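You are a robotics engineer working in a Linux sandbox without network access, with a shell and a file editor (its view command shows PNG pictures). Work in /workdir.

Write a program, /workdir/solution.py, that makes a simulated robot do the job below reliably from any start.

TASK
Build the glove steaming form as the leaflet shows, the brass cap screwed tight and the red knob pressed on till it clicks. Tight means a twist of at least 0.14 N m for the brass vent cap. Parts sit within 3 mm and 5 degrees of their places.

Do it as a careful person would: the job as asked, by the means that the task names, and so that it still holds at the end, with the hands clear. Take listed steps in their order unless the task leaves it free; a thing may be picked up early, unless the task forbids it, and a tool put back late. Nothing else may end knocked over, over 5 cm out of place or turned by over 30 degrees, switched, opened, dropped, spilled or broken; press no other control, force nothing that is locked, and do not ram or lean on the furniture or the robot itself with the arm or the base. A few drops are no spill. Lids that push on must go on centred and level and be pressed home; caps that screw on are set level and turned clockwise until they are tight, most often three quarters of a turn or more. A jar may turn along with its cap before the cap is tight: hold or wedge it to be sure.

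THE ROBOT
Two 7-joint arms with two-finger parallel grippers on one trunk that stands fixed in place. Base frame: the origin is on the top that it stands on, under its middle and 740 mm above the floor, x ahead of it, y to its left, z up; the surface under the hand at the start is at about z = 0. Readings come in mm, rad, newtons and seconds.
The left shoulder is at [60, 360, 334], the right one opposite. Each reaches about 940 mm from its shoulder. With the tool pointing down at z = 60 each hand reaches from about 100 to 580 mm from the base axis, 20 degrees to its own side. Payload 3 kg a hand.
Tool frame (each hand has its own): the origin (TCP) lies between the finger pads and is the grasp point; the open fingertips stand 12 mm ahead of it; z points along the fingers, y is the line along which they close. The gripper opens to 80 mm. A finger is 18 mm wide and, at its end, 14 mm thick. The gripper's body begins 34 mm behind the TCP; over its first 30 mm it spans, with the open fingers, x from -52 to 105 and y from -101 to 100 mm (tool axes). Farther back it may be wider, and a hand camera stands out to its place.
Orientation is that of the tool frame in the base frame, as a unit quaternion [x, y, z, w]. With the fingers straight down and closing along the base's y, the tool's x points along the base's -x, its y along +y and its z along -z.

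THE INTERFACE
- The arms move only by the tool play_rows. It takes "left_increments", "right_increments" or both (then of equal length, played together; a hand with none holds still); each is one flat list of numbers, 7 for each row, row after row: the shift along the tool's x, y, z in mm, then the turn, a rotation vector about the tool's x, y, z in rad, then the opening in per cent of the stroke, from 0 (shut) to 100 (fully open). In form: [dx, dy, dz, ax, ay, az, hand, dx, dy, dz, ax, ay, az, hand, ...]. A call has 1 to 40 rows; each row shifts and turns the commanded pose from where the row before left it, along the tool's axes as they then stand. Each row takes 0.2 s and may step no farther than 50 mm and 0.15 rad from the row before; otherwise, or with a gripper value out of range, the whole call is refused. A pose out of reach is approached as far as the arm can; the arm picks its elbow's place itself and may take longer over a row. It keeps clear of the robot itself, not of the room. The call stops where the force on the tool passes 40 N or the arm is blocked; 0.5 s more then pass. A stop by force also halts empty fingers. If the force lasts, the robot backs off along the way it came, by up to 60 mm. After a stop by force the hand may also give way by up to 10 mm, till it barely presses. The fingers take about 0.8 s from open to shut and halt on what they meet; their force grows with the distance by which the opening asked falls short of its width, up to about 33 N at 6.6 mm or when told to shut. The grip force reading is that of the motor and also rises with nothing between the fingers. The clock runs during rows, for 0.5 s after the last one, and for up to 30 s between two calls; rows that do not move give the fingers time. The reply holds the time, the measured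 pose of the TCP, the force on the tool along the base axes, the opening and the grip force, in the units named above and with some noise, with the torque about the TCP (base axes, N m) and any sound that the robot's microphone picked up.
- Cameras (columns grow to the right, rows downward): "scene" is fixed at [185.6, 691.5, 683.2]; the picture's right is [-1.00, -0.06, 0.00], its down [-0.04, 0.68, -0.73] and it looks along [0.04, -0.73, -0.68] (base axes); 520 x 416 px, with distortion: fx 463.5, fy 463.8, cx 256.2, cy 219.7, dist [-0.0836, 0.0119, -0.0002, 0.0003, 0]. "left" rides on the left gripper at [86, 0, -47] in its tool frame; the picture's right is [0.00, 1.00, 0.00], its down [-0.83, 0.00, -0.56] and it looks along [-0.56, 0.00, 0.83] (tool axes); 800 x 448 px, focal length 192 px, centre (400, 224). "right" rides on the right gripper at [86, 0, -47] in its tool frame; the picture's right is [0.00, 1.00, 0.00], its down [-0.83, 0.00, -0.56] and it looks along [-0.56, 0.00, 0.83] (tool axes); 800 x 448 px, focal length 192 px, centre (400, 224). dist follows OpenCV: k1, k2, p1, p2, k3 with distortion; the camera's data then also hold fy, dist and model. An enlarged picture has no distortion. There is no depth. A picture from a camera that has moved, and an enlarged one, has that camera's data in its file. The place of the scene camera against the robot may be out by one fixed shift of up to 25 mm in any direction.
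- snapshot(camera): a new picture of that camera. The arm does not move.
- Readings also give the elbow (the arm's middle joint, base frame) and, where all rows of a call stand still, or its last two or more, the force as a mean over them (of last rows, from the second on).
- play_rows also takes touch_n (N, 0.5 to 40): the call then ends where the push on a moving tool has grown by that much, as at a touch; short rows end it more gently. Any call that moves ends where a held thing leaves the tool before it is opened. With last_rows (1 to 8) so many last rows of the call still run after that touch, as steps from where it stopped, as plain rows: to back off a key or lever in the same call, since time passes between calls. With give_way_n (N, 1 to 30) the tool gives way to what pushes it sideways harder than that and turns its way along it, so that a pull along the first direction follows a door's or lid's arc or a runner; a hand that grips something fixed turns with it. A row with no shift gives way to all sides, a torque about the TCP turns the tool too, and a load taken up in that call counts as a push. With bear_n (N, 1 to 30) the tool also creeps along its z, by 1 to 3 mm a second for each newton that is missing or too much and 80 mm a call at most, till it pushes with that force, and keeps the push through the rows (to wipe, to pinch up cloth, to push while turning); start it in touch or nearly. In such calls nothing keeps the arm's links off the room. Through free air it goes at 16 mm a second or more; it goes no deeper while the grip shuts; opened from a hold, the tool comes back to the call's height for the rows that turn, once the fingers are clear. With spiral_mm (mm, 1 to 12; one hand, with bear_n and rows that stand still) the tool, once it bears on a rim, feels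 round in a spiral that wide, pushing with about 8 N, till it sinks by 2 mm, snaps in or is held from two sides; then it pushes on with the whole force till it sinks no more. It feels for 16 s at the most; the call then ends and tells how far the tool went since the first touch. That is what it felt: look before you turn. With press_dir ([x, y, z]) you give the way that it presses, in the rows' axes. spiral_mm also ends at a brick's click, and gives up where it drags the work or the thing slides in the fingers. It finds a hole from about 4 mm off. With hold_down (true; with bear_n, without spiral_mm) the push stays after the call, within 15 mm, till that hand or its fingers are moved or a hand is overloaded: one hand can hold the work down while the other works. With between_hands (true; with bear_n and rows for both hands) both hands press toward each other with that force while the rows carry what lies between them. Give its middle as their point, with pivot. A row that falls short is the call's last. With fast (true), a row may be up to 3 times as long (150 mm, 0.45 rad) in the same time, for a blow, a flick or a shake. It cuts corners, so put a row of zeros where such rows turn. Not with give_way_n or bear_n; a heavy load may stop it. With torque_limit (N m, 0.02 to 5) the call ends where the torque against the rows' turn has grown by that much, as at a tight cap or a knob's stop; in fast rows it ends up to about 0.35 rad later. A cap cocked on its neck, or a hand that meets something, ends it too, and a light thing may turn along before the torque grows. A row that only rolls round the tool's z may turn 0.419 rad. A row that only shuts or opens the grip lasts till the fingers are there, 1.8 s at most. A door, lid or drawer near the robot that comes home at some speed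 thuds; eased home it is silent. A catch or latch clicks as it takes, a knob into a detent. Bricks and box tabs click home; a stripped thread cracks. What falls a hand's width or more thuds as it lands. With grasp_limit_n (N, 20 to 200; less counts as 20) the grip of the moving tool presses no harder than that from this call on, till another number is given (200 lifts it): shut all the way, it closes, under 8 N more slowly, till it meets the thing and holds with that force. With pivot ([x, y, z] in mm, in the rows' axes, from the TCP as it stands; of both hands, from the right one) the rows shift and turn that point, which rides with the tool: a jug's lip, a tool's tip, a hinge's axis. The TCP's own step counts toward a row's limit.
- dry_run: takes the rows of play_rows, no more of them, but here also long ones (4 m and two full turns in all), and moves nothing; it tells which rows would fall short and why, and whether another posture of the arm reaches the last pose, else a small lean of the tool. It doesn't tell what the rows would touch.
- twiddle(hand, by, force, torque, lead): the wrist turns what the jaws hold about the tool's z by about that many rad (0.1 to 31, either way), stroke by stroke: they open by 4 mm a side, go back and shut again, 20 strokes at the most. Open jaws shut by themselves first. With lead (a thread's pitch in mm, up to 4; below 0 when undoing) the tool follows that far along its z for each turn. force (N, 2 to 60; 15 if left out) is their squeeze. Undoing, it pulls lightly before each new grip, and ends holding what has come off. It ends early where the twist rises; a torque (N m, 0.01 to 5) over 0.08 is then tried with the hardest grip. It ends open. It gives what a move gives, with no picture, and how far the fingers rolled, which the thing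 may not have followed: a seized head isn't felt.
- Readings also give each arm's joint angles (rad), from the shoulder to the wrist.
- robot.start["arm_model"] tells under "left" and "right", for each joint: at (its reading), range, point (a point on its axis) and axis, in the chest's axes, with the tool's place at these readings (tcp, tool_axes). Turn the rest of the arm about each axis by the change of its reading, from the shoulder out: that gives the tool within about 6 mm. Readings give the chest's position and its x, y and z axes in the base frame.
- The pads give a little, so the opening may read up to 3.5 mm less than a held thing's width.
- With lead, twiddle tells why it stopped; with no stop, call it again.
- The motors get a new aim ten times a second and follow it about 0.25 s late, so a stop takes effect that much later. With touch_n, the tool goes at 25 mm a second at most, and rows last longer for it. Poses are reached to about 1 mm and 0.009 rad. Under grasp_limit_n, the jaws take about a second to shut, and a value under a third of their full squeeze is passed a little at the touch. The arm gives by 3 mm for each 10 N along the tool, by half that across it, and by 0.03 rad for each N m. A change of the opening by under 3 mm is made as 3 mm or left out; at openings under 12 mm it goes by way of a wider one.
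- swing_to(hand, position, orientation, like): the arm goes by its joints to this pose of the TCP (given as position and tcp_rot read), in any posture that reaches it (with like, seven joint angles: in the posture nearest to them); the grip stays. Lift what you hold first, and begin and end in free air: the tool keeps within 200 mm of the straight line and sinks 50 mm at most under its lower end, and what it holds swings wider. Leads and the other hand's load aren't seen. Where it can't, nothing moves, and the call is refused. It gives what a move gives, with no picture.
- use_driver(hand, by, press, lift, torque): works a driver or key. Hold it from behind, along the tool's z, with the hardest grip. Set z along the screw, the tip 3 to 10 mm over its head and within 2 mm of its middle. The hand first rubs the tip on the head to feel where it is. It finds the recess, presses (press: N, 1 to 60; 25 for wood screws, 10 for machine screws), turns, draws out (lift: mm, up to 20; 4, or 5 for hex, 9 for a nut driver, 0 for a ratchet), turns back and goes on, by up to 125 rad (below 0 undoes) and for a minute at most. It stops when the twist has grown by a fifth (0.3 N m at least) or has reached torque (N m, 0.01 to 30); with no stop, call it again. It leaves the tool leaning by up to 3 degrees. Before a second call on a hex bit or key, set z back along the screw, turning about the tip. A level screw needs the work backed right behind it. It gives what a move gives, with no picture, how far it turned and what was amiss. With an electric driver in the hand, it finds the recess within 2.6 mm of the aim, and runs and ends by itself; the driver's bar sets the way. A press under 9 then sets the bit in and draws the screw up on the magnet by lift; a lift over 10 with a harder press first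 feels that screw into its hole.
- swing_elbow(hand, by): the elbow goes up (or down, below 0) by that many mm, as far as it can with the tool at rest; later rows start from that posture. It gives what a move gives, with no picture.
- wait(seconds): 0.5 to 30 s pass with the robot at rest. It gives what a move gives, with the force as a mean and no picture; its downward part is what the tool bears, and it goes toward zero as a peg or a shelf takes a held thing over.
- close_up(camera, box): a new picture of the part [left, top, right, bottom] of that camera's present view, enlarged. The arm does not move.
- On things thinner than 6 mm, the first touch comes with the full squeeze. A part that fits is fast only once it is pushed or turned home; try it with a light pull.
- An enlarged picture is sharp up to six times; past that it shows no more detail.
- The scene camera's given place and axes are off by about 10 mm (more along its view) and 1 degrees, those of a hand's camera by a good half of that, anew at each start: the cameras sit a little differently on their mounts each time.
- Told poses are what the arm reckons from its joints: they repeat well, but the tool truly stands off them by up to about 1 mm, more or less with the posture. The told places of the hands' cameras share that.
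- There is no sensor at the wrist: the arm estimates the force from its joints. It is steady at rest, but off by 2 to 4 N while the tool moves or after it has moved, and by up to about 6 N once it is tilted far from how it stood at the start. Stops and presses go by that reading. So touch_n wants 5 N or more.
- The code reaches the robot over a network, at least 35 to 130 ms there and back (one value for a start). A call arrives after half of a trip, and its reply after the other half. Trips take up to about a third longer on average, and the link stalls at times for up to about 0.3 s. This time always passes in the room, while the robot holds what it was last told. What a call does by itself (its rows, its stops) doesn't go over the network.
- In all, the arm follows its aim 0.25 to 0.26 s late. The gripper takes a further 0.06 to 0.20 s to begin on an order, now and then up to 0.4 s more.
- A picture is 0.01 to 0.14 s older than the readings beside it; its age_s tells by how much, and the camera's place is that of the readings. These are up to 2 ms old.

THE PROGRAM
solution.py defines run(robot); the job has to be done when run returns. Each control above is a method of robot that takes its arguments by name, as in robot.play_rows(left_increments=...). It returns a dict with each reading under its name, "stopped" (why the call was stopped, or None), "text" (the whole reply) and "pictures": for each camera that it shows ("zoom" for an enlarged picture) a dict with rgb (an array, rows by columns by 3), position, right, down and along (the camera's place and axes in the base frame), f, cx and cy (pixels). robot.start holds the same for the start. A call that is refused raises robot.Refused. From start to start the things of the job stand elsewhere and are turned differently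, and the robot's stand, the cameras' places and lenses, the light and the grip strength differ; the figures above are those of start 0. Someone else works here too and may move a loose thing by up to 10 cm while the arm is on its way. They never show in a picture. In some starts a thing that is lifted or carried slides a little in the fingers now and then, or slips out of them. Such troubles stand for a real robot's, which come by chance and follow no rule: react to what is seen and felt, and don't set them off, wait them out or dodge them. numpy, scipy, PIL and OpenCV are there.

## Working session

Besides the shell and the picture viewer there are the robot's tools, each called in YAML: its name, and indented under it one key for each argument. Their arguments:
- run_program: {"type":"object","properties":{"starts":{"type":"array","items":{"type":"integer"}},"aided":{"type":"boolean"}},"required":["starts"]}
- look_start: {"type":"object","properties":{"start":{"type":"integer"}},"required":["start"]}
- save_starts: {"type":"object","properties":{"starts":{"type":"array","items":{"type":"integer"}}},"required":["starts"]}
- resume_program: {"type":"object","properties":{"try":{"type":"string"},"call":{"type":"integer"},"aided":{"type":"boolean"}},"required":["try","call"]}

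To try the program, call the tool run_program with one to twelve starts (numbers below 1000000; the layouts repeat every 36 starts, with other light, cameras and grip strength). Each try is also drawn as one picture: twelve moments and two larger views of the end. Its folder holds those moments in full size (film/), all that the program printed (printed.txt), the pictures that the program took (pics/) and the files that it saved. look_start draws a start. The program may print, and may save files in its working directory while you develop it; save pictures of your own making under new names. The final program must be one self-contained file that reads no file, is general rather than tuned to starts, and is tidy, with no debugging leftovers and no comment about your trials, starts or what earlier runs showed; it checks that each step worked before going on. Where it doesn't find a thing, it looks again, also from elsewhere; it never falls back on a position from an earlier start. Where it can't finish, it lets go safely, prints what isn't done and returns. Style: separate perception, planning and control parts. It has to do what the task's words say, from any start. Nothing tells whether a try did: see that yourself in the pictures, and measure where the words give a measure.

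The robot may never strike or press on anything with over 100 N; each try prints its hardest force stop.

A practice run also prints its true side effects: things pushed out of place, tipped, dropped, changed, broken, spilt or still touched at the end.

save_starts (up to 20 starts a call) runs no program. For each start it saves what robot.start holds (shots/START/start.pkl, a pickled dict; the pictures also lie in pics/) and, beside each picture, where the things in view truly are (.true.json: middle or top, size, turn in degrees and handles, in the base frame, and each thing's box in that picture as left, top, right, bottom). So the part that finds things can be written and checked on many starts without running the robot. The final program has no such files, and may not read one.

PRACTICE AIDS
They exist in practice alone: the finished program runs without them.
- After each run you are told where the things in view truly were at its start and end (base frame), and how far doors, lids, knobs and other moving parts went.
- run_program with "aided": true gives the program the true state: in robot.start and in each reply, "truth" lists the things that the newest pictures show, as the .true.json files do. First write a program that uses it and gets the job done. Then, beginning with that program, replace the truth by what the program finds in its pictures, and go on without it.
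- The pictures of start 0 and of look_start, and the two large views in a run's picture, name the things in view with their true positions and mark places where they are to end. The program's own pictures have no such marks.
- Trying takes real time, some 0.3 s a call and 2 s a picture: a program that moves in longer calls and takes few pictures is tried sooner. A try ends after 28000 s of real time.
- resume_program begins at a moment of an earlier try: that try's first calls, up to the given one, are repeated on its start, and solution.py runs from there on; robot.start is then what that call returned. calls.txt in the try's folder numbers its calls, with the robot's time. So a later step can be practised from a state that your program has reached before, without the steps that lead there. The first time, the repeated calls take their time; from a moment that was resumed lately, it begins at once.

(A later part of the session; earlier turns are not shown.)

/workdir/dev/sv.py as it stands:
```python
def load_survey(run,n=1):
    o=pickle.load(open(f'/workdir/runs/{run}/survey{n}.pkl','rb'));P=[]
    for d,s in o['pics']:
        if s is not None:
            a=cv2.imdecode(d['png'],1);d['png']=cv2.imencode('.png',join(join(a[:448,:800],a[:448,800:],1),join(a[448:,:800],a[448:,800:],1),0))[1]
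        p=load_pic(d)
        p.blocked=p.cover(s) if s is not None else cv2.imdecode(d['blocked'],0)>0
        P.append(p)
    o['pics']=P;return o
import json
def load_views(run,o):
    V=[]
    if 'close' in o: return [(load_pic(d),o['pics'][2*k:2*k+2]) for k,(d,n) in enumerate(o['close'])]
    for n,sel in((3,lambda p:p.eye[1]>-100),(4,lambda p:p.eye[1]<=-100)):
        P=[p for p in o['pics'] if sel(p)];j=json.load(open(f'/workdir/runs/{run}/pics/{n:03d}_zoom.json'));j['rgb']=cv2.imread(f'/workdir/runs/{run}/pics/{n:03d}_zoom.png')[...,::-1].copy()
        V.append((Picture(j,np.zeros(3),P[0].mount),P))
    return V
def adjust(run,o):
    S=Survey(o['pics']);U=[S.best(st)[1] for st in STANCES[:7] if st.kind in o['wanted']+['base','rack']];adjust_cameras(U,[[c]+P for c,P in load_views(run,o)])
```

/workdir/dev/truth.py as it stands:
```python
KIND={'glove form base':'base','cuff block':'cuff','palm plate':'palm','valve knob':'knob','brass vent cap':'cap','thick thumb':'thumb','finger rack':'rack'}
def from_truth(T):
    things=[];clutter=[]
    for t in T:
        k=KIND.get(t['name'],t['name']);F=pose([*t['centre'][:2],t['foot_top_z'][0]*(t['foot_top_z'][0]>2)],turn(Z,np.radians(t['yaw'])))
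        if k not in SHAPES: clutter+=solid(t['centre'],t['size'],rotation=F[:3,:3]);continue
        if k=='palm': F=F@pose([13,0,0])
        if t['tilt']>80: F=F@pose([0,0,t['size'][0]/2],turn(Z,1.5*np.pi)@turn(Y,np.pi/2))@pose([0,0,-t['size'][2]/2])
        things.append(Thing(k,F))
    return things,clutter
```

```bash
cd /workdir; cat src/j_job.py
```

```text
# =============================================================================
# Control: the job
# =============================================================================

TIGHT = 0.17                # N m: the twist that the cap has to bear, with a margin
VIEWS = ({"left": ((230, 270), (300, 0)), "right": ((300, -240), (220, -500))},
         {"left": ((330, 140), (200, -90)), "right": ((220, -170), (370, -420))})


class Job:
    """Builds the form step by step, one hand at a time."""

    def __init__(self, robot):
        self.hands = {name: Hand(robot, name) for name in HANDS}
        self.world, self.done, self.surveys, self.lost = World(), 0, 0, True
        self.planner = Planner(self.world, {name: hand.arm for name, hand in self.hands.items()})
        self.active = self.hands[HANDS[0]]

    # ---- getting about

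    def other(self, hand):
        return self.hands[HANDS[hand.name == HANDS[0]]]

    def swing(self, hand, joints):
        """Go to a posture by a clear way; False if there is none."""
        if np.abs(hand.joints - joints).max() < 0.02:
            return True
        other = self.other(hand)
        room = Room(hand.arm, self.world.solids() + arm_solids(other.arm, other.joints))
        way = room.route(hand.joints, joints, hand.width, hand.load)
        for stop in way or ():
            hand.swing(stop)
        return way is not None

    def park(self, hand):
        joints = self.planner.parks[hand.name]
        return np.abs(hand.joints - joints).max() < 0.2 or self.swing(hand, joints)

    def travel(self, hand, joints):
        other = self.other(hand)
        parked = self.park(other) or self.park(hand) and self.park(other)
        self.active, self.planner.favourite = hand, hand.name
        if not (parked and self.swing(hand, joints)):
            raise Trouble(f"there is no clear way for the {hand.name} arm")

    # ---- looking

    def prepare(self):
        """Lift the hands over the leaflet and find their cameras' true places."""
        for hand in self.hands.values():
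            hand.order = 100.0
            hand.rise(max(0.0, 400 - hand.tool[2, 3]))
        for hand in self.hands.values():
            for _ in range(4):
                if hand.calibrate():
                    break
                hand.move(hand.tool @ pose(rotation=turn(Z, 0.4 * hand.arm.side)))
            else:
                raise Trouble(f"the {hand.name} camera does not show its fingers")

    def survey(self):
        """Look over the whole table, from other places than the last time."""
        views, places = {}, VIEWS[self.surveys % len(VIEWS)]
        self.surveys += 1
        for hand in (self.active, self.other(self.active)):
            hand.own_view.frame = hand.own_view.tool @ hand.mount
            views[hand] = [hand.own_view]
            for x, y in places[hand.name]:
                self.travel(hand, self.planner.viewpoint(hand.name, x, y))
                views[hand].append(hand.overview())
        wanted = [kind for kind, _, _ in STEPS[len(self.world.mounted):]]
        for hand in self.hands.values():
            if hand.part:
                wanted.remove(hand.part.kind)
        missing = self.world.update(list(views.values()), wanted)
        if missing:
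            raise Lost(f"the {missing[0]} was not found")
        for hand in views:
            hand.mount = hand.own_view.mount
        self.lost = False

    def see(self, hand, thing):
        """Look closely at a thing on the table."""
        if thing is self.world.base:
            return self.see_form(hand, (0, POST_ROW, PALM_FOOT))
        picture = hand.look(carry(thing.frame, thing.shape.edges[:, :3]), 16, hand.jaws)
        twins = TWINS.get(thing.kind, []) if thing.kind in self.world.fallen else []
        found, *flipped = (find_on_table(Thing(thing.kind, thing.frame @ twin, CLOSE_SHAPES[thing.kind]), picture, self.world.solids(thing))
                           for twin in [np.eye(4)] + twins)
        found = max([found] + [other for other in flipped if other.merit > found.merit + 8], key=lambda each: each.merit)
        if found.share < CLEAR * (1 if thing.upright else 0.8):
            self.world.doubt(thing)
            raise Lost(f"the {thing.kind} is not where it was")
        thing.frame = found.frame

    def see_form(self, hand, seat):
        """Look closely at the form around one place on it, or at all of it if little shows there."""
        world, shape = self.world, self.world.form(self.done)
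        unsure = [each for part in world.mounted[self.done:] for rise in (0, 10) for each in placed(pose(rise * Z), part.solids)]
        hiding = hand.holding + unsure + world.solids(world.base, *world.mounted)
        for span in (40, 110):
            picture = hand.look(carry(world.base.frame, seat + grid((-span, span), (-span, span), (0, 30))), 14, hand.jaws)
            found = find_on_table(world.base, picture, hiding, shape)
            if found.share > 0.8 * CLEAR and found.count > 35:
                return world.move(world.base, found.frame)
        if len(visible_edges(shape, world.base.frame, picture, hiding)[0]) > 60:
            raise Lost("the base is not where it was")

    def see_held(self, hand):
        """Check that the hand still holds its part, and find out how."""
        part = hand.part
        if not hand.has_part:
            raise Lost(f"the {part.kind} is not in the fingers")
        picture = hand.look(carry(hand.held, part.shape.edges[:, :3]), 12)
        found = find_in_hand(part, hand.held, picture, hand.jaws + self.world.solids())
        if found.share > 0.8 * CLEAR:
            hand.grip = hand.grip.at(inverse(found.frame) @ picture.tool)

    def see_seated(self, part, seat):
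        """How far a part on the form stands proud of its place; infinite if that does not show from here."""
        hand = self.active
        if np.linalg.norm(hand.tool[:3, 3] - part.middle) > 170:
            return np.inf
        hand.open_to(80)
        self.see_form(hand, seat)
        picture = hand.look(carry(part.frame, part.shape.edges[:, :3]), 16)
        found = find_seated(part, picture, hand.jaws + self.world.solids(part))
        step = found.frame[:3, 3] - part.frame[:3, 3]
        return step[2] if found.share > CLEAR and np.linalg.norm(step[:2]) < 2.5 else np.inf

    # ---- handling a part

    def let_go(self, hand):
        hand.open_to(min(hand.grip.width + 12, hand.grip.opening))
        hand.part = hand.grip = None

    def grasp(self, plan):
        """Shut the fingers on a thing; False if it stands otherwise than planned for. A way that fails is not tried again."""
        hand, thing, grip, planned = self.hands[plan.hand], plan.thing, plan.grip, plan.thing.frame
        self.planner.banned.add((hand.name, grip))
        hand.open_to(80)
        self.travel(hand, plan.pick.joints)
        self.see(hand, thing)
        if apart(planned, thing.frame) > 2.5:
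            self.planner.banned.remove((hand.name, grip))
            return False
        tool = thing.frame @ inverse(planned) @ plan.pick.tool
        if not hand.can_reach(shifted(tool, HOVER * Z), tool):
            return False
        hand.open_to(grip.opening)
        hand.move(shifted(tool, (HOVER - 5) * Z))
        if not hand.ease(tool):
            self.world.fallen.add(thing.kind)
            raise Lost(f"something is in the way to the {thing.kind}")
        hand.shut()
        for _ in range(2 * (grip.start is not grip.tool)):
            hand.open_to(grip.width + 6)
            hand.shut()
        if not -4.5 < hand.width - grip.width < 3:
            self.world.fallen.add(thing.kind)
            raise Lost(f"the {thing.kind} did not come between the fingers")
        hand.grip = grip.at(grip.tool @ inverse(tool) @ hand.tool)
        self.planner.banned.remove((hand.name, grip))
        return True

    def lift(self, hand, part):
        self.world.loose.remove(part)
        hand.part, hand.tries = part, 0
        hand.rise(HOVER, pace=15.0)

    def drag(self, hand, thing, frame):
        """Drag the gripped base or rack to a pose."""
        self.planner.dragged.add(thing.kind)
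        if not hand.try_move(frame @ hand.grip.tool, pace=3.0, spin=0.03):
            raise Lost(f"the {thing.kind} does not slide")
        self.let_go(hand)
        self.world.move(thing, frame)
        hand.rise(HOVER)
        self.lost = True

    def lower(self, hand, frame, travel):
        """Lower the held part toward a pose till it touches; returns how far above that it stopped."""
        grip, above = hand.grip, shifted(frame, (travel + 4) * Z)
        hand.move(shifted(above @ grip.tool, 22 * Z))
        free = hand.ease(above @ grip.tool, 4.0)
        self.see_held(hand)
        if not free or apart(grip.tool, hand.grip.tool) > 3:
            hand.rise(20)
            raise Trouble(f"the {hand.part.kind} slid in the fingers")
        tool = frame @ hand.grip.tool
        hand.settle(shifted(tool, (travel + 3) * Z))
        if hand.try_move(shifted(tool, (travel - 4) * Z), pace=1.0, touch_n=8) and travel:
            hand.try_move(shifted(tool, -4 * Z), pace=2.0, touch_n=8)
        if not hand.has_part:
            raise Lost(f"the {hand.part.kind} left the fingers")
        return hand.held[2, 3] - frame[2, 3]

    def set_aside(self, hand, goal=None):
        """Put the held part down on the table."""
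        self.see_held(hand)
        part = hand.part
        station = self.planner.put_down(hand.name, part, hand.grip, hand.joints, goal)
        if station.cost == np.inf:
            raise Trouble(f"there is no place to put the {part.kind} down")
        self.travel(hand, station.joints)
        self.see_held(hand)
        self.lower(hand, station.part, 0.0)
        part.frame = station.rest
        self.let_go(hand)
        self.world.loose.append(part)
        hand.rise(station.rise + 15)
        self.planner.banned.clear()

    def mount(self, hand, seat, travel):
        """Bring the held part onto its post or into its socket; put it down if this grip will not do."""
        self.see_held(hand)
        part, grip, base = hand.part, hand.grip, self.world.base.frame
        station = place_station(self.planner.room(hand.name), part, grip, self.planner.goal(seat, travel), hand.joints)
        hand.tries += 1
        if station.cost == np.inf or hand.tries > 4:
            return self.set_aside(hand)
        self.travel(hand, station.joints)
        self.see_held(hand)
        self.see_form(hand, seat)
        if max(apart(grip.tool, hand.grip.tool), apart(base, self.world.base.frame)) > 3:
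            return
        frame = self.world.base.frame @ inverse(base) @ station.part
        if not hand.can_reach(frame @ hand.grip.tool):
            raise Lost(f"the {hand.name} arm does not reach the {part.kind}'s place from this side")
        proud = self.lower(hand, frame, travel)
        if proud > travel - 2.5:
            hand.bear(10, spiral_mm=3)
            proud = hand.held[2, 3] - frame[2, 3]
        if not hand.has_part or not -3.3 < proud < travel - 2.5:
            self.world.fallen.add(part.kind)
            raise Trouble(f"the {part.kind} did not go on")
        if proud > 1.5 and part.kind not in DISCS:
            hand.try_move(shifted(frame @ hand.grip.tool, -8 * Z), pace=2.0, touch_n=22)
        self.let_go(hand)
        part.frame = self.world.base.frame @ pose(seat)
        self.world.mounted.append(part)
        hand.move(shifted(frame @ grip.tool, station.rise * Z))

    # ---- making a part fast

    def hover(self, part, seat, find):
        """Bring a hand over a part on the form, to the station that find gives for its room."""
        choices = [(find(self.planner.room(name, part), part, hand.joints), hand) for name, hand in self.hands.items()]
        station, hand = min(choices, key=lambda choice: choice[0].cost + (choice[1] is not self.active))
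        if station.cost == np.inf:
            raise Trouble(f"no hand can get at the {part.kind} on the form")
        before = self.world.base.frame
        hand.open_to(80)
        self.travel(hand, station.joints)
        self.see_form(hand, seat)
        if apart(before, self.world.base.frame) > 3:
            raise Trouble("the base has moved")
        station.tool = self.world.base.frame @ inverse(before) @ station.tool
        return hand, station

    def screw(self, cap, seat):
        """Turn the cap clockwise, stroke by stroke, till it bears the twist."""
        hand, station = self.hover(cap, seat, screw_station)
        hand.open_to(40)
        hand.move(shifted(station.tool, 25 * Z), shifted(station.tool, 3 * Z), pace=5.0, touch_n=10)
        for turned in np.arange(0, 11 * np.pi, station.stroke):
            start = shifted(station.tool, max(0.0, 3 - 0.2 * turned) * Z)
            hand.move(start)
            if hand.twiddle(station.stroke) and turned < 8.5 * np.pi:
                continue
            hand.move(start)
            if self.bears_twist(hand):
                hand.rise(station.rise)
                return
        raise Trouble("the cap does not get tight")

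    def bears_twist(self, hand):
        """Twist the cap with the hardest grip; what the wrist is rid of as the jaws open is the twist that it bore."""
        hand.shut()
        if abs(hand.width - DISCS["cap"] + 1) > 3:
            raise Trouble("the cap is not in the fingers")
        hand.move(hand.tool @ pose(rotation=turn(Z, 0.15)), spin=0.03)
        hand.wait()
        twist = hand.twist
        hand.open_to(40)
        return twist - hand.twist >= TIGHT

    def press(self, part, seat):
        """Feel for a part with the fingertips and, unless it is the cap, press it home.

        Returns how far it then stands proud, and whether it clicked."""
        hand, station = self.hover(part, seat, press_station)
        hand.open_to(station.opening)
        hand.move(shifted(station.tool, 20 * Z))
        if hand.try_move(shifted(station.tool, -5 * Z), pace=1.5, touch_n=7):
            self.world.mounted.remove(part)
            self.world.fallen.add(part.kind)
            raise Lost(f"the {part.kind} is not on the form")
        heard = hand.heard
        if part.kind != "cap" and not heard:
            hand.bear(29)
            heard = hand.heard
            if not heard and hand.tool[2, 3] - station.tool[2, 3] > 1.5:
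                hand.try_move(shifted(hand.tool, -8 * Z), pace=0.7, touch_n=9)
                heard = hand.heard
        proud = hand.tool[2, 3] - station.tool[2, 3]
        hand.try_move(shifted(station.tool, (station.rise + 10) * Z))
        return proud, "snap" in heard or "click" in heard

    def fasten(self, part, seat):
        """Screw or press a part home as it needs, and check by sight or by touch that it is."""
        proud, clicked = np.inf if part.kind == "knob" else self.see_seated(part, seat), False
        if part.kind == "cap":
            if proud == np.inf:
                self.press(part, seat)
            self.screw(part, seat)
            proud = self.see_seated(part, seat)
        if proud > 2:
            proud, clicked = self.press(part, seat)
        if proud > (3 if clicked else 2):
            raise Trouble(f"the {part.kind} is not home")

    # ---- the steps

    def fetch(self, part, seat, travel):
        """Take up a part, or first move it or something else so that it can be taken."""
        plan = self.planner.plan(part, seat, travel)
        if not plan.hand:
            self.planner.banned.clear()
            raise Lost(f"no hand can get at the {part.kind}")
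        if not self.grasp(plan):
            return
        if plan.thing.kind not in RESTS:
            return self.drag(self.active, plan.thing, plan.goal.frame)
        self.lift(self.active, plan.thing)
        if not plan.goal.final:
            self.set_aside(self.active, plan.goal)

    def advance(self):
        """Do the next piece of the present step."""
        kind, seat, travel = STEPS[self.done]
        world, hand = self.world, next((hand for hand in self.hands.values() if hand.part), None)
        part = next((thing for thing in world.loose if thing.kind == kind), None)
        if self.lost:
            self.survey()
        elif len(world.mounted) > self.done:
            self.fasten(world.mounted[-1], seat)
            self.done += 1
            self.planner.banned.clear()
        elif hand and hand.part.kind == kind:
            self.mount(hand, seat, travel)
        elif hand:
            self.set_aside(hand)
        elif part:
            self.fetch(part, seat, travel)
        else:
            world.fallen.add(kind)
            raise Lost(f"no {kind} was found")

    def back_off(self):
        """After a trouble: note what has left the fingers, and take the active hand straight up, out of the work."""
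        for hand in self.hands.values():
            if hand.part and not hand.has_part:
                self.world.fallen.add(hand.part.kind)
                self.let_go(hand)
                self.lost = True
        hand = self.active
        if not hand.part and hand.width > 5 and hand.order == 0:
            hand.open_to(hand.width + 10)
        for _ in range(8):
            if self.planner.room(hand.name).swing_gap(hand.joints[None], hand.width, hand.load)[0] > 15 and hand.tool[2, 3] > 70:
                break
            hand.try_move(shifted(hand.tool, 25 * Z), pace=10.0)

    def build(self):
        self.prepare()
        for step in range(len(STEPS)):
            troubles = 0
            for _ in range(60):
                try:
                    self.advance()
                except Trouble as trouble:
                    troubles += 1
                    if troubles > 10:
                        raise
                    print(f"Trying again: {trouble}.")
                    self.lost = self.lost or isinstance(trouble, Lost) or troubles % 3 == 0
                    self.back_off()
                if self.done > step:
                    break
            else:
                raise Trouble(f"the {STEPS[step][0]} does not get to its place")

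    def finish(self):
        """Put down whatever is still held, and take the hands out of the way."""
        for hand in (self.active, self.other(self.active)):
            try:
                if hand.part:
                    self.set_aside(hand)
                self.park(hand)
            except Trouble as trouble:
                print(f"The {hand.name} hand is not clear: {trouble}.")


def run(robot):
    job = Job(robot)
    try:
        job.build()
        print("The form is built.")
    except (Trouble, robot.Refused) as trouble:
        print(f"Stopped: {trouble}. Not done: {', '.join(kind for kind, _, _ in STEPS[job.done:])}.")
        job.back_off()
    job.finish()
```

```bash
cd /workdir; cat dev/t_up.py; cat dev/log.sh; cat dev/hooks.py; cat dev/env.py; cat dev/simall.sh; ls runs | tr '\n' ' '
```

```text
exec(open('/workdir/dev/env.py').read());exec(open('/workdir/dev/sv.py').read());exec(open('/workdir/dev/truth.py').read())
_chk=Survey.check;LOG=[]
def chk(*a): r=_chk(*a);LOG.append(r);return r
Survey.check=chk
ims=[]
for arg in sys.argv[1:]:
    run,_,n=arg.partition(':');n=int(n or 1)
    o=load_survey(run,n);T,C=from_truth(o['truth']);w=World();t0=time.time()
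    if o['base'] is not None: w.base=Thing('base',o['base']);w.mounted=[Thing(*m) for m in o['mounted']]
    LOG.clear();miss=w.update([[c]+P for c,P in load_views(run,o)],o['wanted']);S=Survey(o['pics']);out=[]
    sh={id(t):s for s,t in LOG}
    for t in w.loose+[w.base]*bool(w.base):
        c=[x for x in T if x.kind==t.kind];e=min([np.linalg.norm(x.middle-t.middle) for x in c],default=-1)
        a=min([np.degrees(angle_between(x.frame[:3,2*t.round],t.frame[:3,2*t.round])) for x in c],default=0)
        out.append(f"{t.kind[:3]} {sh.get(id(t),max([s for s,x in LOG if x.kind=='base']))*100:.0f}"+(f" e{e:.0f}" if e>2 or e<0 else '')+(f" a{a:.0f}" if a>2 and t.kind!='rack' else ''))
    left=list(o['wanted'])
    for t in w.loose:
        if t.kind in left: left.remove(t.kind)
    far=[f'{s:.2f}{t.kind[:3]}{int(t.upright)}@'+min(w.loose+[w.base],key=lambda u:distance(u.solids,t.middle[None])[0]).kind[:3] for s,t in LOG if s>.4 and t.kind not in('base','rack','leaflet') and all(np.linalg.norm(t.middle-u.middle)>1 for u in w.loose)]
    print(arg[4:],' '.join(out),'MISSING' if miss+left else '',miss+left or '',sorted(far)[::-1][:2],f'{time.time()-t0:.0f}s')
    im=cv2.cvtColor((S.bare*100+S.top*60).T.copy(),cv2.COLOR_GRAY2BGR)
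    for col,sol in(((0,0,255),w.clutter),((0,255,255),C),((0,255,0),[s for t in w.loose+[w.base] for s in t.solids])):
        for f,h,_,_ in sol: cv2.polylines(im,[cv2.convexHull(((carry(f,grid(*zip(-h,h)))[:,:2]-CORNER)/CELL)[:,::-1].astype(np.int32))],True,col,1)
    ims.append(cv2.resize(im,None,fx=.6,fy=.6,interpolation=cv2.INTER_AREA))
mont(ims,'dev/m.png',4)
#!/bin/bash
# short view of a run's log: only poor or large fits, and the steps
python - "$@" <<'PY'
import sys,re
for d in sys.argv[1:]:
    out=[]
    for l in open(f'/workdir/runs/{d}/log.txt'):
        l=l.rstrip();m=re.search(r'#(\d+) (\w*) (.*) s([\d.]+) n(\d+)',l)
        if m:
            v=[abs(float(x)) for x in m[3].split()]
            if float(m[4])<.62 or max(v)>2.2: out.append(l.strip())
            elif l.startswith('tw'): out.append(l.split('#')[0].strip())
        elif re.search(r'  REF |  OFF |calibrate True|grasp True|see_seated \w.* -?[01]\.|lower proud -?0\.',l): continue
        else: out.append(re.sub(r't=(\d+)\.\.(\d+) cpu [\d.]+ ',r'@\2 ',l.strip()).replace('final True','').replace('plan == ','\n  ').replace(' finger',''))
    print('##',d,' | '.join(out)[:3500])
PY
# dev-only logging around the real program
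import traceback,functools
DEG=np.array([1,1,1,57.3,57.3,57.3]);ST={'t':0,'n':0,'truth':{}}
_note=Hand._note
def note(s,r):
    ST['t']=r['time'];ST['F']=r[s.name+'_force'];ok=_note(s,r)
    if s.stopped and 'as much as was asked' not in s.stopped or 'heard' in r['text']: print(f"    t={r['time']:.0f} {s.name[0]} {s.tool[:3,3].round()} F={ST['F']} w={s.width} heard={s.heard!r}",(s.stopped or '')[:90])
    return ok
Hand._note=note
_search=search
def search(shape,frame,axes,picture,steps,spread,others):
    f=_search(shape,frame,axes,picture,steps,spread,others);f.o=dict(shape=(shape.solids,shape.edges),frame=frame,axes=axes,steps=steps,spread=spread,others=others);return f
def logged(fn):
    def g(thing,*a):
        f=fn(thing,*a);who=sys._getframe(1).f_code.co_name
        if who=='adjust_cameras': return f
        frame,pic=a[:2] if who=='see_held' else (thing.frame,a[0]);axes=f.o['axes'];ST['n']+=1
        d=difference(axes,f.frame@inverse(frame)@axes)*DEG
        print(f"    #{ST['n']} {who[4:]} {' '.join(f'{v:.1f}' for v in d)} s{f.share:.2f} n{f.count}")
        pickle.dump({**f.o,'frame':frame,'kind':thing.kind,'who':who,'found':f.frame,'share':f.share,'pic':dump(pic)},open(f"s{ST['n']:03d}.pkl",'wb'));return f
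    return g
find_on_table,find_in_hand,find_seated=map(logged,(find_on_table,find_in_hand,find_seated))
def dump(p): return dict(png=cv2.imencode('.png',p.rgb.astype(np.uint8))[1],blocked=cv2.imencode('.png',p.blocked.astype(np.uint8))[1],tool=p.tool,frame=p.frame,focal=p.focal,centre=p.centre)
def trace(cls,name,fmt=lambda r,*a:''):
    f=getattr(cls,name)
    @functools.wraps(f)
    def g(*a,**k):
        t=time.process_time();t0=ST['t'];r=f(*a,**k);print(f"t={t0:.0f}..{ST['t']:.0f} cpu {time.process_time()-t:.1f} {name}",fmt(r,*a));return r
    setattr(cls,name,g)
tilt=lambda g:f'{np.degrees(np.arctan2(np.hypot(*g.tool[2,:2])*np.sign(g.tool[2,0]),-g.tool[2,2])):.0f}'+'*'*(g.start is not g.tool)
trace(Planner,'plan',lambda r,*a:f'== {r.thing.kind} {r.thing.rest.replace("upright","")} {r.hand} tilt {tilt(r.grip)} cost {r.cost:.1f} final {r.goal.final}' if r.hand else 'none')
trace(Job,'grasp',lambda r,j,*a:f'{r} w={j.active.width}');trace(Job,'lower',lambda r,*a:f'proud {r:.1f}');trace(Job,'screw');trace(Job,'press',lambda r,*a:f'{r[0]:.1f} {r[1]}');trace(Job,'survey');trace(Job,'set_aside');trace(Job,'drag')
trace(Job,'see_seated',lambda r,j,p,s:f'{p.kind} {r:.1f}')
trace(Hand,'calibrate',lambda r,h:f'{r} {difference(MOUNT,h.mount)*DEG}')
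_swing=Hand.swing
def swing(s,j,halvings=2):
    rob=s.robot
    if halvings<2: return _swing(s,j,halvings)
    class R:
        Refused=rob.Refused
        def __getattr__(_,k): return getattr(rob,k)
        def swing_to(_,**k):
            try: return rob.swing_to(**k)
            except rob.Refused as e: print('  REF',s.name[0],s.joints,np.array(k['like']),np.array(k['position']).round(),str(e)[:200]);raise
    s.robot=R()
    try: _swing(s,j,halvings)
    finally: s.robot=rob
    if np.abs(s.joints-j).max()>.25: print('  OFF',s.name[0],j,s.joints)
Hand.swing=swing
_can=Hand.can_reach
def can_reach(s,*T):
    ok=_can(s,*T)
    if not ok: print('    noreach',T[-1][:3,3],T[-1][:3,0],s.joints,s.robot.dry_run(**s._flat(s._steps(T,20.)))['text'][:200])
    return ok
Hand.can_reach=can_reach
_open=Hand.open_to
def open_to(s,w,**o):
    a=s.twist;_open(s,w,**o)
    if w==40: print(f'tw{a-s.twist:.2f}',end=' ')
Hand.open_to=open_to
_shot=Hand._shot
def shot(s,l,t,z):
    if not ST.get('aided'): return _shot(s,l,t,z)
    class R:
        def close_up(_,**k):
            r=rob.close_up(**k)
            for x in r['truth']: ST['truth'][x['name'],tuple(x['centre'])]=x
            return r
    rob=s.robot;s.robot=R()
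    try: return _shot(s,l,t,z)
    finally: s.robot=rob
Hand._shot=shot
_survey=Job.survey
def survey(j): ST['truth']={};_survey(j)
Job.survey=survey
_update=World.update
def update(w,views,wanted):
    pictures=[p for v in views for p in v[1:]]
    ST['sv']=ST.get('sv',0)+1;T=list(ST['truth'].values())
    pickle.dump(dict(pics=[(dump(p),None) for p in pictures],truth=T,close=[(dump(v[0]),len(v)-1) for v in views],wanted=wanted,base=w.base and w.base.frame,mounted=[(t.kind,t.frame) for t in w.mounted]),open(f"survey{ST['sv']}.pkl",'wb'))
    m=_update(w,views,wanted);left=list(wanted);tr=from_truth(T)[0];err=[]
    for t in w.loose+([w.base] if w.base else []):
        if t.kind in left: left.remove(t.kind)
        e=min([np.linalg.norm(x.middle-t.middle) for x in tr if x.kind==t.kind],default=0)
        if e>4+6*(t.kind=='leaflet'): err.append(f'{t.kind} e{e:.0f}')
    pickle.dump(dict(loose=[(t.kind,t.frame) for t in w.loose],base=w.base and w.base.frame,clutter=w.clutter,spots=w.spots,mounted=len(w.mounted)),open(f"world{ST['sv']}.pkl",'wb'))
    if left+m+err: print('  SURVEY missing',left+m,err)
    return m
World.update=update
_run=run
def run(robot):
    ST['aided']='truth' in robot.start;keep=sys.stdout;sys.stdout=open('log.txt','w',buffering=1)
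    try: _run(robot)
    except Exception: print(traceback.format_exc()[-1500:]);print('EXC',file=keep)
    finally: sys.stdout=keep
    L=open('log.txt').read().split('\n');print(' / '.join(l[l.find('Trying')+14:][:60] if 'Trying' in l else l[:150] for l in L if 'Trying' in l or l.startswith(('Stopped','The '))))
import sys,glob,pickle,time,os
sys.path.insert(0,'/workdir/dev')
for _f in sorted(glob.glob('/workdir/src/*.py')): exec(compile(open(_f).read(),_f,'exec'))
from mont import mont
np.set_printoptions(precision=2,suppress=True,linewidth=170)
def overlay(pic,shape,frame,others=(),scale=1.0,im=None):
    if im is None: im=cv2.resize(pic.rgb[...,::-1].astype(np.uint8),None,fx=scale,fy=scale,interpolation=cv2.INTER_CUBIC)
    pts,tan=visible_edges(shape,frame,pic,others)
    if not len(pts): return im
    px,n=pic.across(carry(frame,pts),tan@frame[:3,:3].T)
    d,w=find_edges(pic,px,n,2)
    for p,dd,ww in zip(px,d,w):
        cv2.circle(im,tuple(np.round(((p+.5)*scale-.5)*8).astype(int)),10,(0,255,0) if abs(dd)<1.3 and ww>.3 else (255,0,255),-1,cv2.LINE_AA,3)
    return im
def load_pic(d):
    p=Picture.__new__(Picture);rgb=cv2.imdecode(d['png'],1)
    Picture.__init__(p,dict(right=X,down=Y,along=Z,f=d['focal'],cx=d['centre'][0]+.5,cy=d['centre'][1]+.5,rgb=rgb),np.zeros(3),np.eye(4));p.tool,p.frame=d['tool'],d['frame']
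    if 'blocked' in d: p.blocked=cv2.imdecode(d['blocked'],0)>0
    return p
def load_fit(run,n):
    o=pickle.load(open(f'/workdir/runs/{run}/s{n:03d}.pkl','rb'));o['shape']=Shape(o['shape'][0],[o['shape'][1]]);o['pic']=load_pic(o['pic']);return o
#!/bin/bash
cd /workdir; export OMP_NUM_THREADS=1 OPENBLAS_NUM_THREADS=1
seq 0 35 | xargs -P2 -n1 python dev/sim.py "$@" > /tmp/sim.txt 2>&1; sort -n /tmp/sim.txt -o /tmp/sim.txt
003_start2 004_start2 005_start2 006_start2 007_start2 008_start2 009_start10 009_start12 009_start7 010_start16 010_start52 010_start8 011_start11 012_start2 013_start2 014_start2 015_start2 016_start2 017_start2 018_start2 019_start12 019_start2 019_start8 020_start12 021_start13 021_start2 021_start5 022_start2 023_start5 024_start0 024_start1 024_start3 024_start4 024_start6 024_start7 024_start8 024_start9 025_start9 026_start10 026_start11 026_start12 026_start13 026_start14 026_start15 026_start16 026_start17 026_start18 026_start19 026_start20 026_start21 027_start0 027_start11 027_start14 027_start15 027_start16 027_start17 027_start18 027_start21 027_start24 027_start30 027_start31 027_start35 028_start18 029_start17 030_start17 031_start17 032_start17 033_start38 033_start41 033_start58 033_start59 033_start61 033_start62 033_start63 033_start64 033_start65 033_start68 033_start69 033_start70 034_start61 035_start61 036_start101 036_start104 036_start74 036_start76 036_start84 036_start96 036_start97 036_start99 037_start108 037_start109 037_start110 037_start111 037_start112 037_start114 037_start115 037_start116 037_start117 037_start127 037_start132 037_start139 038_start116 039_start116 040_start116 
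```

```bash
cd /workdir; export OMP_NUM_THREADS=1 OPENBLAS_NUM_THREADS=1; (python dev/t_up.py 033_start38 033_start41 033_start58 033_start59 033_start61 033_start62 027_start31 027_start17 > /tmp/a.txt 2>&1 &) ; python dev/t_up.py 033_start63 033_start64 033_start65 033_start68 033_start69 033_start70 027_start15 027_start30 > /tmp/b.txt 2>&1; sleep 10; cat /tmp/a.txt /tmp/b.txt | cut -c1-220
```

```text
start38 rac 93 lea 86 med 98 cap 93 lon 90 cuf 90 kno 87 med 84 thu 84 pal 81 sho 66 bas 86   ['0.44sho0@thu', '0.41lon1@med'] 12s
start41 rac 90 lea 87 lon 92 cuf 90 cap 89 med 87 med 84 kno 81 sho 73 pal 72 e2 thu 71 bas 88   ['0.89cuf1@cuf', '0.71cap1@cap'] 12s
start58 rac 91 lea 85 e3 kno 89 cuf 88 cap 87 med 86 pal 84 med 79 lon 77 sho 76 thu 63 bas 88   ['0.71kno1@kno', '0.66pal1@pal'] 12s
start59 rac 87 lea 84 med 96 lon 91 cuf 90 pal 89 cap 88 kno 85 sho 83 med 81 thu 71 bas 88   ['0.68cap1@cap', '0.65pal1@pal'] 14s
start61 rac 90 lea 91 med 95 cuf 93 lon 92 cap 89 med 89 kno 85 thu 83 sho 75 pal 69 bas 87   ['0.72cap1@cap', '0.71kno1@kno'] 14s
start62 rac 92 lea 77 e10 med 95 sho 90 med 89 kno 87 cuf 86 thu 86 cap 85 lon 81 pal 73 bas 86   ['0.62kno1@kno', '0.53cap1@cap'] 14s
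start31 rac 93 lea 85 thu 100 cap 94 med 92 med 90 cuf 89 kno 87 lon 84 sho 77 pal 76 bas 88   ['0.68kno1@kno', '0.68kno1@kno'] 14s
start17 rac 88 lea 82 cap 91 kno 90 med 87 cuf 87 med 83 lon 83 sho 73 pal 72 thu 70 bas 87   ['0.60cap1@cap', '0.60cap1@cap'] 13s
start63 rac 89 lea 88 e-1 med 93 lon 93 cuf 92 med 91 thu 89 cap 88 pal 88 kno 81 sho 69 bas 88   ['0.74kno1@kno', '0.72cap1@cap'] 12s
start64 rac 89 lea 84 cuf 92 med 90 cap 85 lon 82 kno 81 med 77 thu 77 pal 75 sho 68 bas 91   ['0.60cap1@cap', '0.59pal1@pal'] 13s
start65 rac 92 lea 88 e10 med 94 cuf 89 kno 88 lon 82 thu 77 pal 77 cap 73 med 63 sho 63 bas 91   ['0.69cap1@cap', '0.68cap1@cap'] 13s
start68 rac 87 lea 89 thu 95 cuf 91 med 89 cap 87 lon 86 kno 82 med 78 sho 76 pal 64 bas 88   ['0.63cuf1@cuf', '0.62kno1@kno'] 13s
start69 rac 92 lea 88 med 96 cuf 92 med 88 cap 87 kno 86 lon 80 sho 75 pal 74 thu 65 bas 88   ['0.82cap1@cap', '0.70kno1@kno'] 13s
start70 rac 94 lea 84 cuf 89 cap 87 med 81 med 81 lon 79 kno 79 thu 76 pal 75 sho 74 bas 88   ['0.67cap1@cap', '0.66cap1@cap'] 13s
start15 rac 90 lea 67 e2 cuf 90 med 89 kno 86 cap 85 med 81 lon 81 thu 81 sho 80 pal 75 bas 87   ['0.74kno1@kno', '0.71cap1@cap'] 14s
start30 rac 89 lea 81 e2 med 98 thu 94 lon 91 kno 90 cuf 86 cap 83 pal 81 med 79 sho 76 bas 88   ['0.66cap1@cap', '0.63kno1@kno'] 14s
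```

```bash
cd /workdir; ls runs/037_start127; cat runs/037_start127/printed.txt; grep -n -i "stop" runs/037_start127/calls.txt | head; sed -n 1,12p runs/037_start127/calls.txt | cut -c1-200
```

```text
calls.txt
film
film.png
pics
printed.txt
solution.py
Trying again: the right hand was stopped: stopped in row 5 (right hand): the held thing left the tool; the commanded pose is now the measured one.
Trying again: the right hand was stopped: stopped in row 4 (right hand): the held thing left the tool; the commanded pose is now the measured one.
Trying again: the left hand was stopped: stopped in row 5 (left hand): the held thing left the tool; the commanded pose is now the measured one.
The form is built.
1 1.8 s play_rows
2 3.6 s play_rows
3 3.6 s close_up
4 4.4 s close_up
5 7.5 s swing_to
6 9.3 s swing_to
7 11.0 s swing_to
8 11.0 s close_up
9 11.1 s close_up
10 11.2 s close_up
11 11.3 s close_up
12 13.5 s swing_to
```

run_program:
  starts: [109,111,115,116,127]

```text
start 109: the program ran to its end; ended at 661 s after 437 calls; force stops 0; side effects: none; picture: runs/041_start109/film.png
truly, at the start (base frame, mm): glove form base middle [203.0, 101.0, 49.0], turned 179.0 degrees; cuff block middle [242.0, 379.0, 23.0], turned 70.0 degrees; palm plate middle [186.0, 259.0, 41.0], turned 153.0 degrees; medium finger middle [410.0, -333.0, 46.0], turned -93.0 degrees; long finger middle [419.0, -153.0, 53.0], turned -93.0 degrees; medium finger middle [415.0, -243.0, 46.0], turned -93.0 degrees; short finger middle [329.0, 58.0, 31.0], turned 28.0 degrees; valve knob middle [427.0, 58.0, 9.0], turned 149.0 degrees; banded glove pair middle [590.0, -279.0, 30.0], turned -86.0 degrees; banded glove pair middle [582.0, -436.0, 30.0], turned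 -91.0 degrees; banded glove pair middle [591.0, -281.0, 10.0], turned -84.0 degrees; banded glove pair middle [577.0, -429.0, 10.0], turned -97.0 degrees; leaflet middle [455.0, 410.0, 133.0], turned -98.0 degrees; finger rack middle [415.0, -243.0, 11.0], turned -93.0 degrees
truly, at the end (base frame, mm): glove form base middle [203.0, 101.0, 49.0], turned 179.0 degrees; cuff block middle [201.0, 51.0, 47.0], turned 179.0 degrees; palm plate middle [214.0, 51.0, 110.0], turned 179.0 degrees; medium finger middle [232.0, 50.0, 175.0], turned -167.0 degrees; long finger middle [212.0, 51.0, 182.0], turned -77.0 degrees; medium finger middle [191.0, 51.0, 175.0], turned -56.0 degrees; short finger middle [171.0, 52.0, 166.0], turned 11.0 degrees; thick thumb middle [255.0, 50.0, 128.0], turned -106.0 degrees; valve knob middle [271.0, 139.0, 41.0], turned -151.0 degrees; brass vent cap middle [135.0, 142.0, 38.0], turned 4.0 degrees
The form is built.

start 111: the program ran to its end; ended at 1080 s after 727 calls; force stops 0; side effects: none; picture: runs/041_start111/film.png
truly, at the start (base frame, mm): glove form base middle [300.0, 56.0, 49.0], turned 171.0 degrees; cuff block middle [78.0, 102.0, 23.0], turned -179.0 degrees; palm plate middle [342.0, 311.0, 41.0], turned 100.0 degrees; medium finger middle [364.0, -323.0, 46.0], turned -83.0 degrees; long finger middle [341.0, -144.0, 53.0], turned -83.0 degrees; medium finger middle [352.0, -233.0, 46.0], turned -83.0 degrees; short finger middle [275.0, -74.0, 31.0], turned -93.0 degrees; thick thumb middle [139.0, 5.0, 11.0], turned -61.0 degrees; valve knob middle [103.0, -159.0, 9.0], turned 145.0 degrees; brass vent cap middle [155.0, -91.0, 8.0], turned 137.0 degrees; leaflet middle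 [543.0, 246.0, 133.0], turned -83.0 degrees; banded glove pair middle [540.0, -279.0, 30.0], turned -86.0 degrees; banded glove pair middle [541.0, -281.0, 10.0], turned -84.0 degrees; banded glove pair middle [532.0, -436.0, 30.0], turned -91.0 degrees; banded glove pair middle [527.0, -429.0, 10.0], turned -97.0 degrees; finger rack middle [352.0, -233.0, 11.0], turned -83.0 degrees
truly, at the end (base frame, mm): glove form base middle [299.0, 56.0, 49.0], turned 172.0 degrees; cuff block middle [292.0, 7.0, 47.0], turned 172.0 degrees; palm plate middle [304.0, 5.0, 110.0], turned 172.0 degrees; medium finger middle [322.0, 3.0, 175.0], turned -34.0 degrees; long finger middle [302.0, 6.0, 182.0], turned -131.0 degrees; medium finger middle [282.0, 8.0, 175.0], turned -84.0 degrees; short finger middle [262.0, 11.0, 166.0], turned 104.0 degrees; thick thumb middle [346.0, -1.0, 128.0], turned -113.0 degrees; valve knob middle [372.0, 86.0, 41.0], turned -178.0 degrees; brass vent cap middle [238.0, 106.0, 38.0], turned 81.0 degrees
the cap is not where it was. / the left arm was stopped: stopped (left hand): the held thin / the short finger slid in the fingers. / the short finger did not go on. / the short finger did not go on. / the short finger is not where it was. / The form is built.

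start 115: the program ran to its end; ended at 667 s after 445 calls; force stops 0; side effects: none; picture: runs/041_start115/film.png
truly, at the start (base frame, mm): glove form base middle [233.0, 78.0, 49.0], turned -92.0 degrees; cuff block middle [59.0, 197.0, 23.0], turned 149.0 degrees; palm plate middle [256.0, 276.0, 41.0], turned 69.0 degrees; medium finger middle [439.0, -177.0, 46.0], turned -78.0 degrees; long finger middle [401.0, -1.0, 53.0], turned -78.0 degrees; medium finger middle [420.0, -89.0, 46.0], turned -78.0 degrees; short finger middle [388.0, 162.0, 31.0], turned 40.0 degrees; thick thumb middle [217.0, -326.0, 11.0], turned -42.0 degrees; valve knob middle [347.0, -318.0, 9.0], turned -127.0 degrees; brass vent cap middle [259.0, -111.0, 8.0], turned 156.0 degrees; leaflet middle [520.0, 410.0, 133.0], turned -86.0 degrees; banded glove pair middle [590.0, -229.0, 30.0], turned -86.0 degrees; banded glove pair middle [591.0, -231.0, 10.0], turned -84.0 degrees; finger rack middle [420.0, -89.0, 11.0], turned -78.0 degrees; banded glove pair middle [582.0, -386.0, 30.0], turned -91.0 degrees; banded glove pair middle [577.0, -379.0, 10.0], turned -97.0 degrees
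truly, at the end (base frame, mm): glove form base middle [233.0, 78.0, 49.0], turned -92.0 degrees; cuff block middle [283.0, 77.0, 47.0], turned -91.0 degrees; palm plate middle [283.0, 90.0, 110.0], turned -92.0 degrees; medium finger middle [284.0, 108.0, 175.0], turned -12.0 degrees; long finger middle [283.0, 88.0, 182.0], turned -75.0 degrees; medium finger middle [282.0, 68.0, 175.0], turned 131.0 degrees; short finger middle [282.0, 48.0, 166.0], turned -52.0 degrees; thick thumb middle [284.0, 132.0, 128.0], turned 1.0 degrees; valve knob middle [195.0, 147.0, 41.0], turned 156.0 degrees; brass vent cap middle [191.0, 11.0, 38.0], turned 109.0 degrees
The form is built.

start 116: the program ran to its end; ended at 691 s after 442 calls; force stops 0; side effects: none; picture: runs/041_start116/film.png
truly, at the start (base frame, mm): glove form base middle [164.0, 114.0, 49.0], turned 85.0 degrees; cuff block middle [251.0, -150.0, 23.0], turned 86.0 degrees; palm plate middle [385.0, 69.0, 41.0], turned -138.0 degrees; medium finger middle [267.0, -412.0, 46.0], turned -96.0 degrees; long finger middle [285.0, -233.0, 53.0], turned -96.0 degrees; medium finger middle [276.0, -323.0, 46.0], turned -96.0 degrees; short finger middle [361.0, -98.0, 31.0], turned 31.0 degrees; thick thumb middle [498.0, -198.0, 11.0], turned -73.0 degrees; valve knob middle [94.0, -234.0, 9.0], turned -77.0 degrees; brass vent cap middle [123.0, -61.0, 8.0], turned -176.0 degrees; leaflet middle [555.0, 227.0, 133.0], turned -87.0 degrees; banded glove pair middle [590.0, -329.0, 30.0], turned -86.0 degrees; banded glove pair middle [582.0, -485.0, 30.0], turned -91.0 degrees; banded glove pair middle [591.0, -330.0, 10.0], turned -84.0 degrees; banded glove pair middle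 [577.0, -478.0, 10.0], turned -97.0 degrees; finger rack middle [276.0, -323.0, 11.0], turned -96.0 degrees
truly, at the end (base frame, mm): glove form base middle [164.0, 114.0, 49.0], turned 85.0 degrees; cuff block middle [114.0, 119.0, 47.0], turned 85.0 degrees; palm plate middle [113.0, 106.0, 110.0], turned 85.0 degrees; medium finger middle [111.0, 89.0, 175.0], turned -142.0 degrees; long finger middle [113.0, 108.0, 182.0], turned -158.0 degrees; medium finger middle [114.0, 128.0, 175.0], turned 174.0 degrees; short finger middle [117.0, 148.0, 166.0], turned -65.0 degrees; thick thumb middle [109.0, 65.0, 128.0], turned -171.0 degrees; valve knob middle [198.0, 43.0, 41.0], turned 159.0 degrees; brass vent cap middle [210.0, 178.0, 38.0], turned 163.0 degrees
the right hand was stopped: stopped in row 4 (right hand): t / The form is built.

start 127: the program ran to its end; ended at 1028 s after 640 calls; force stops 0; side effects: none; picture: runs/041_start127/film.png
truly, at the start (base frame, mm): glove form base middle [255.0, 61.0, 49.0], turned -1.0 degrees; cuff block middle [223.0, 334.0, 23.0], turned 170.0 degrees; palm plate middle [314.0, 214.0, 41.0], turned 39.0 degrees; medium finger middle [383.0, -249.0, 46.0], turned -87.0 degrees; long finger middle [372.0, -70.0, 53.0], turned -87.0 degrees; medium finger middle [377.0, -159.0, 46.0], turned -87.0 degrees; short finger middle [175.0, -141.0, 31.0], turned 89.0 degrees; thick thumb middle [528.0, -66.0, 11.0], turned -148.0 degrees; valve knob middle [472.0, 29.0, 9.0], turned -142.0 degrees; brass vent cap middle [260.0, -261.0, 8.0], turned -165.0 degrees; banded glove pair middle [590.0, -229.0, 30.0], turned -86.0 degrees; banded glove pair middle [591.0, -231.0, 10.0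], turned -84.0 degrees; banded glove pair middle [582.0, -386.0, 30.0], turned -91.0 degrees; leaflet middle [600.0, 433.0, 133.0], turned -94.0 degrees; banded glove pair middle [577.0, -379.0, 10.0], turned -97.0 degrees; finger rack middle [377.0, -159.0, 11.0], turned -87.0 degrees
truly, at the end (base frame, mm): glove form base middle [255.0, 61.0, 49.0], turned -1.0 degrees; cuff block middle [255.0, 112.0, 47.0], turned -1.0 degrees; palm plate middle [243.0, 112.0, 110.0], turned -1.0 degrees; medium finger middle [225.0, 112.0, 175.0], turned 89.0 degrees; long finger middle [245.0, 112.0, 182.0], turned -75.0 degrees; medium finger middle [265.0, 112.0, 175.0], turned 121.0 degrees; short finger middle [285.0, 111.0, 166.0], turned 104.0 degrees; thick thumb middle [201.0, 112.0, 128.0], turned -56.0 degrees; valve knob middle [186.0, 22.0, 41.0], turned -98.0 degrees; brass vent cap middle [322.0, 20.0, 38.0], turned -134.0 degrees
The form is built.
```

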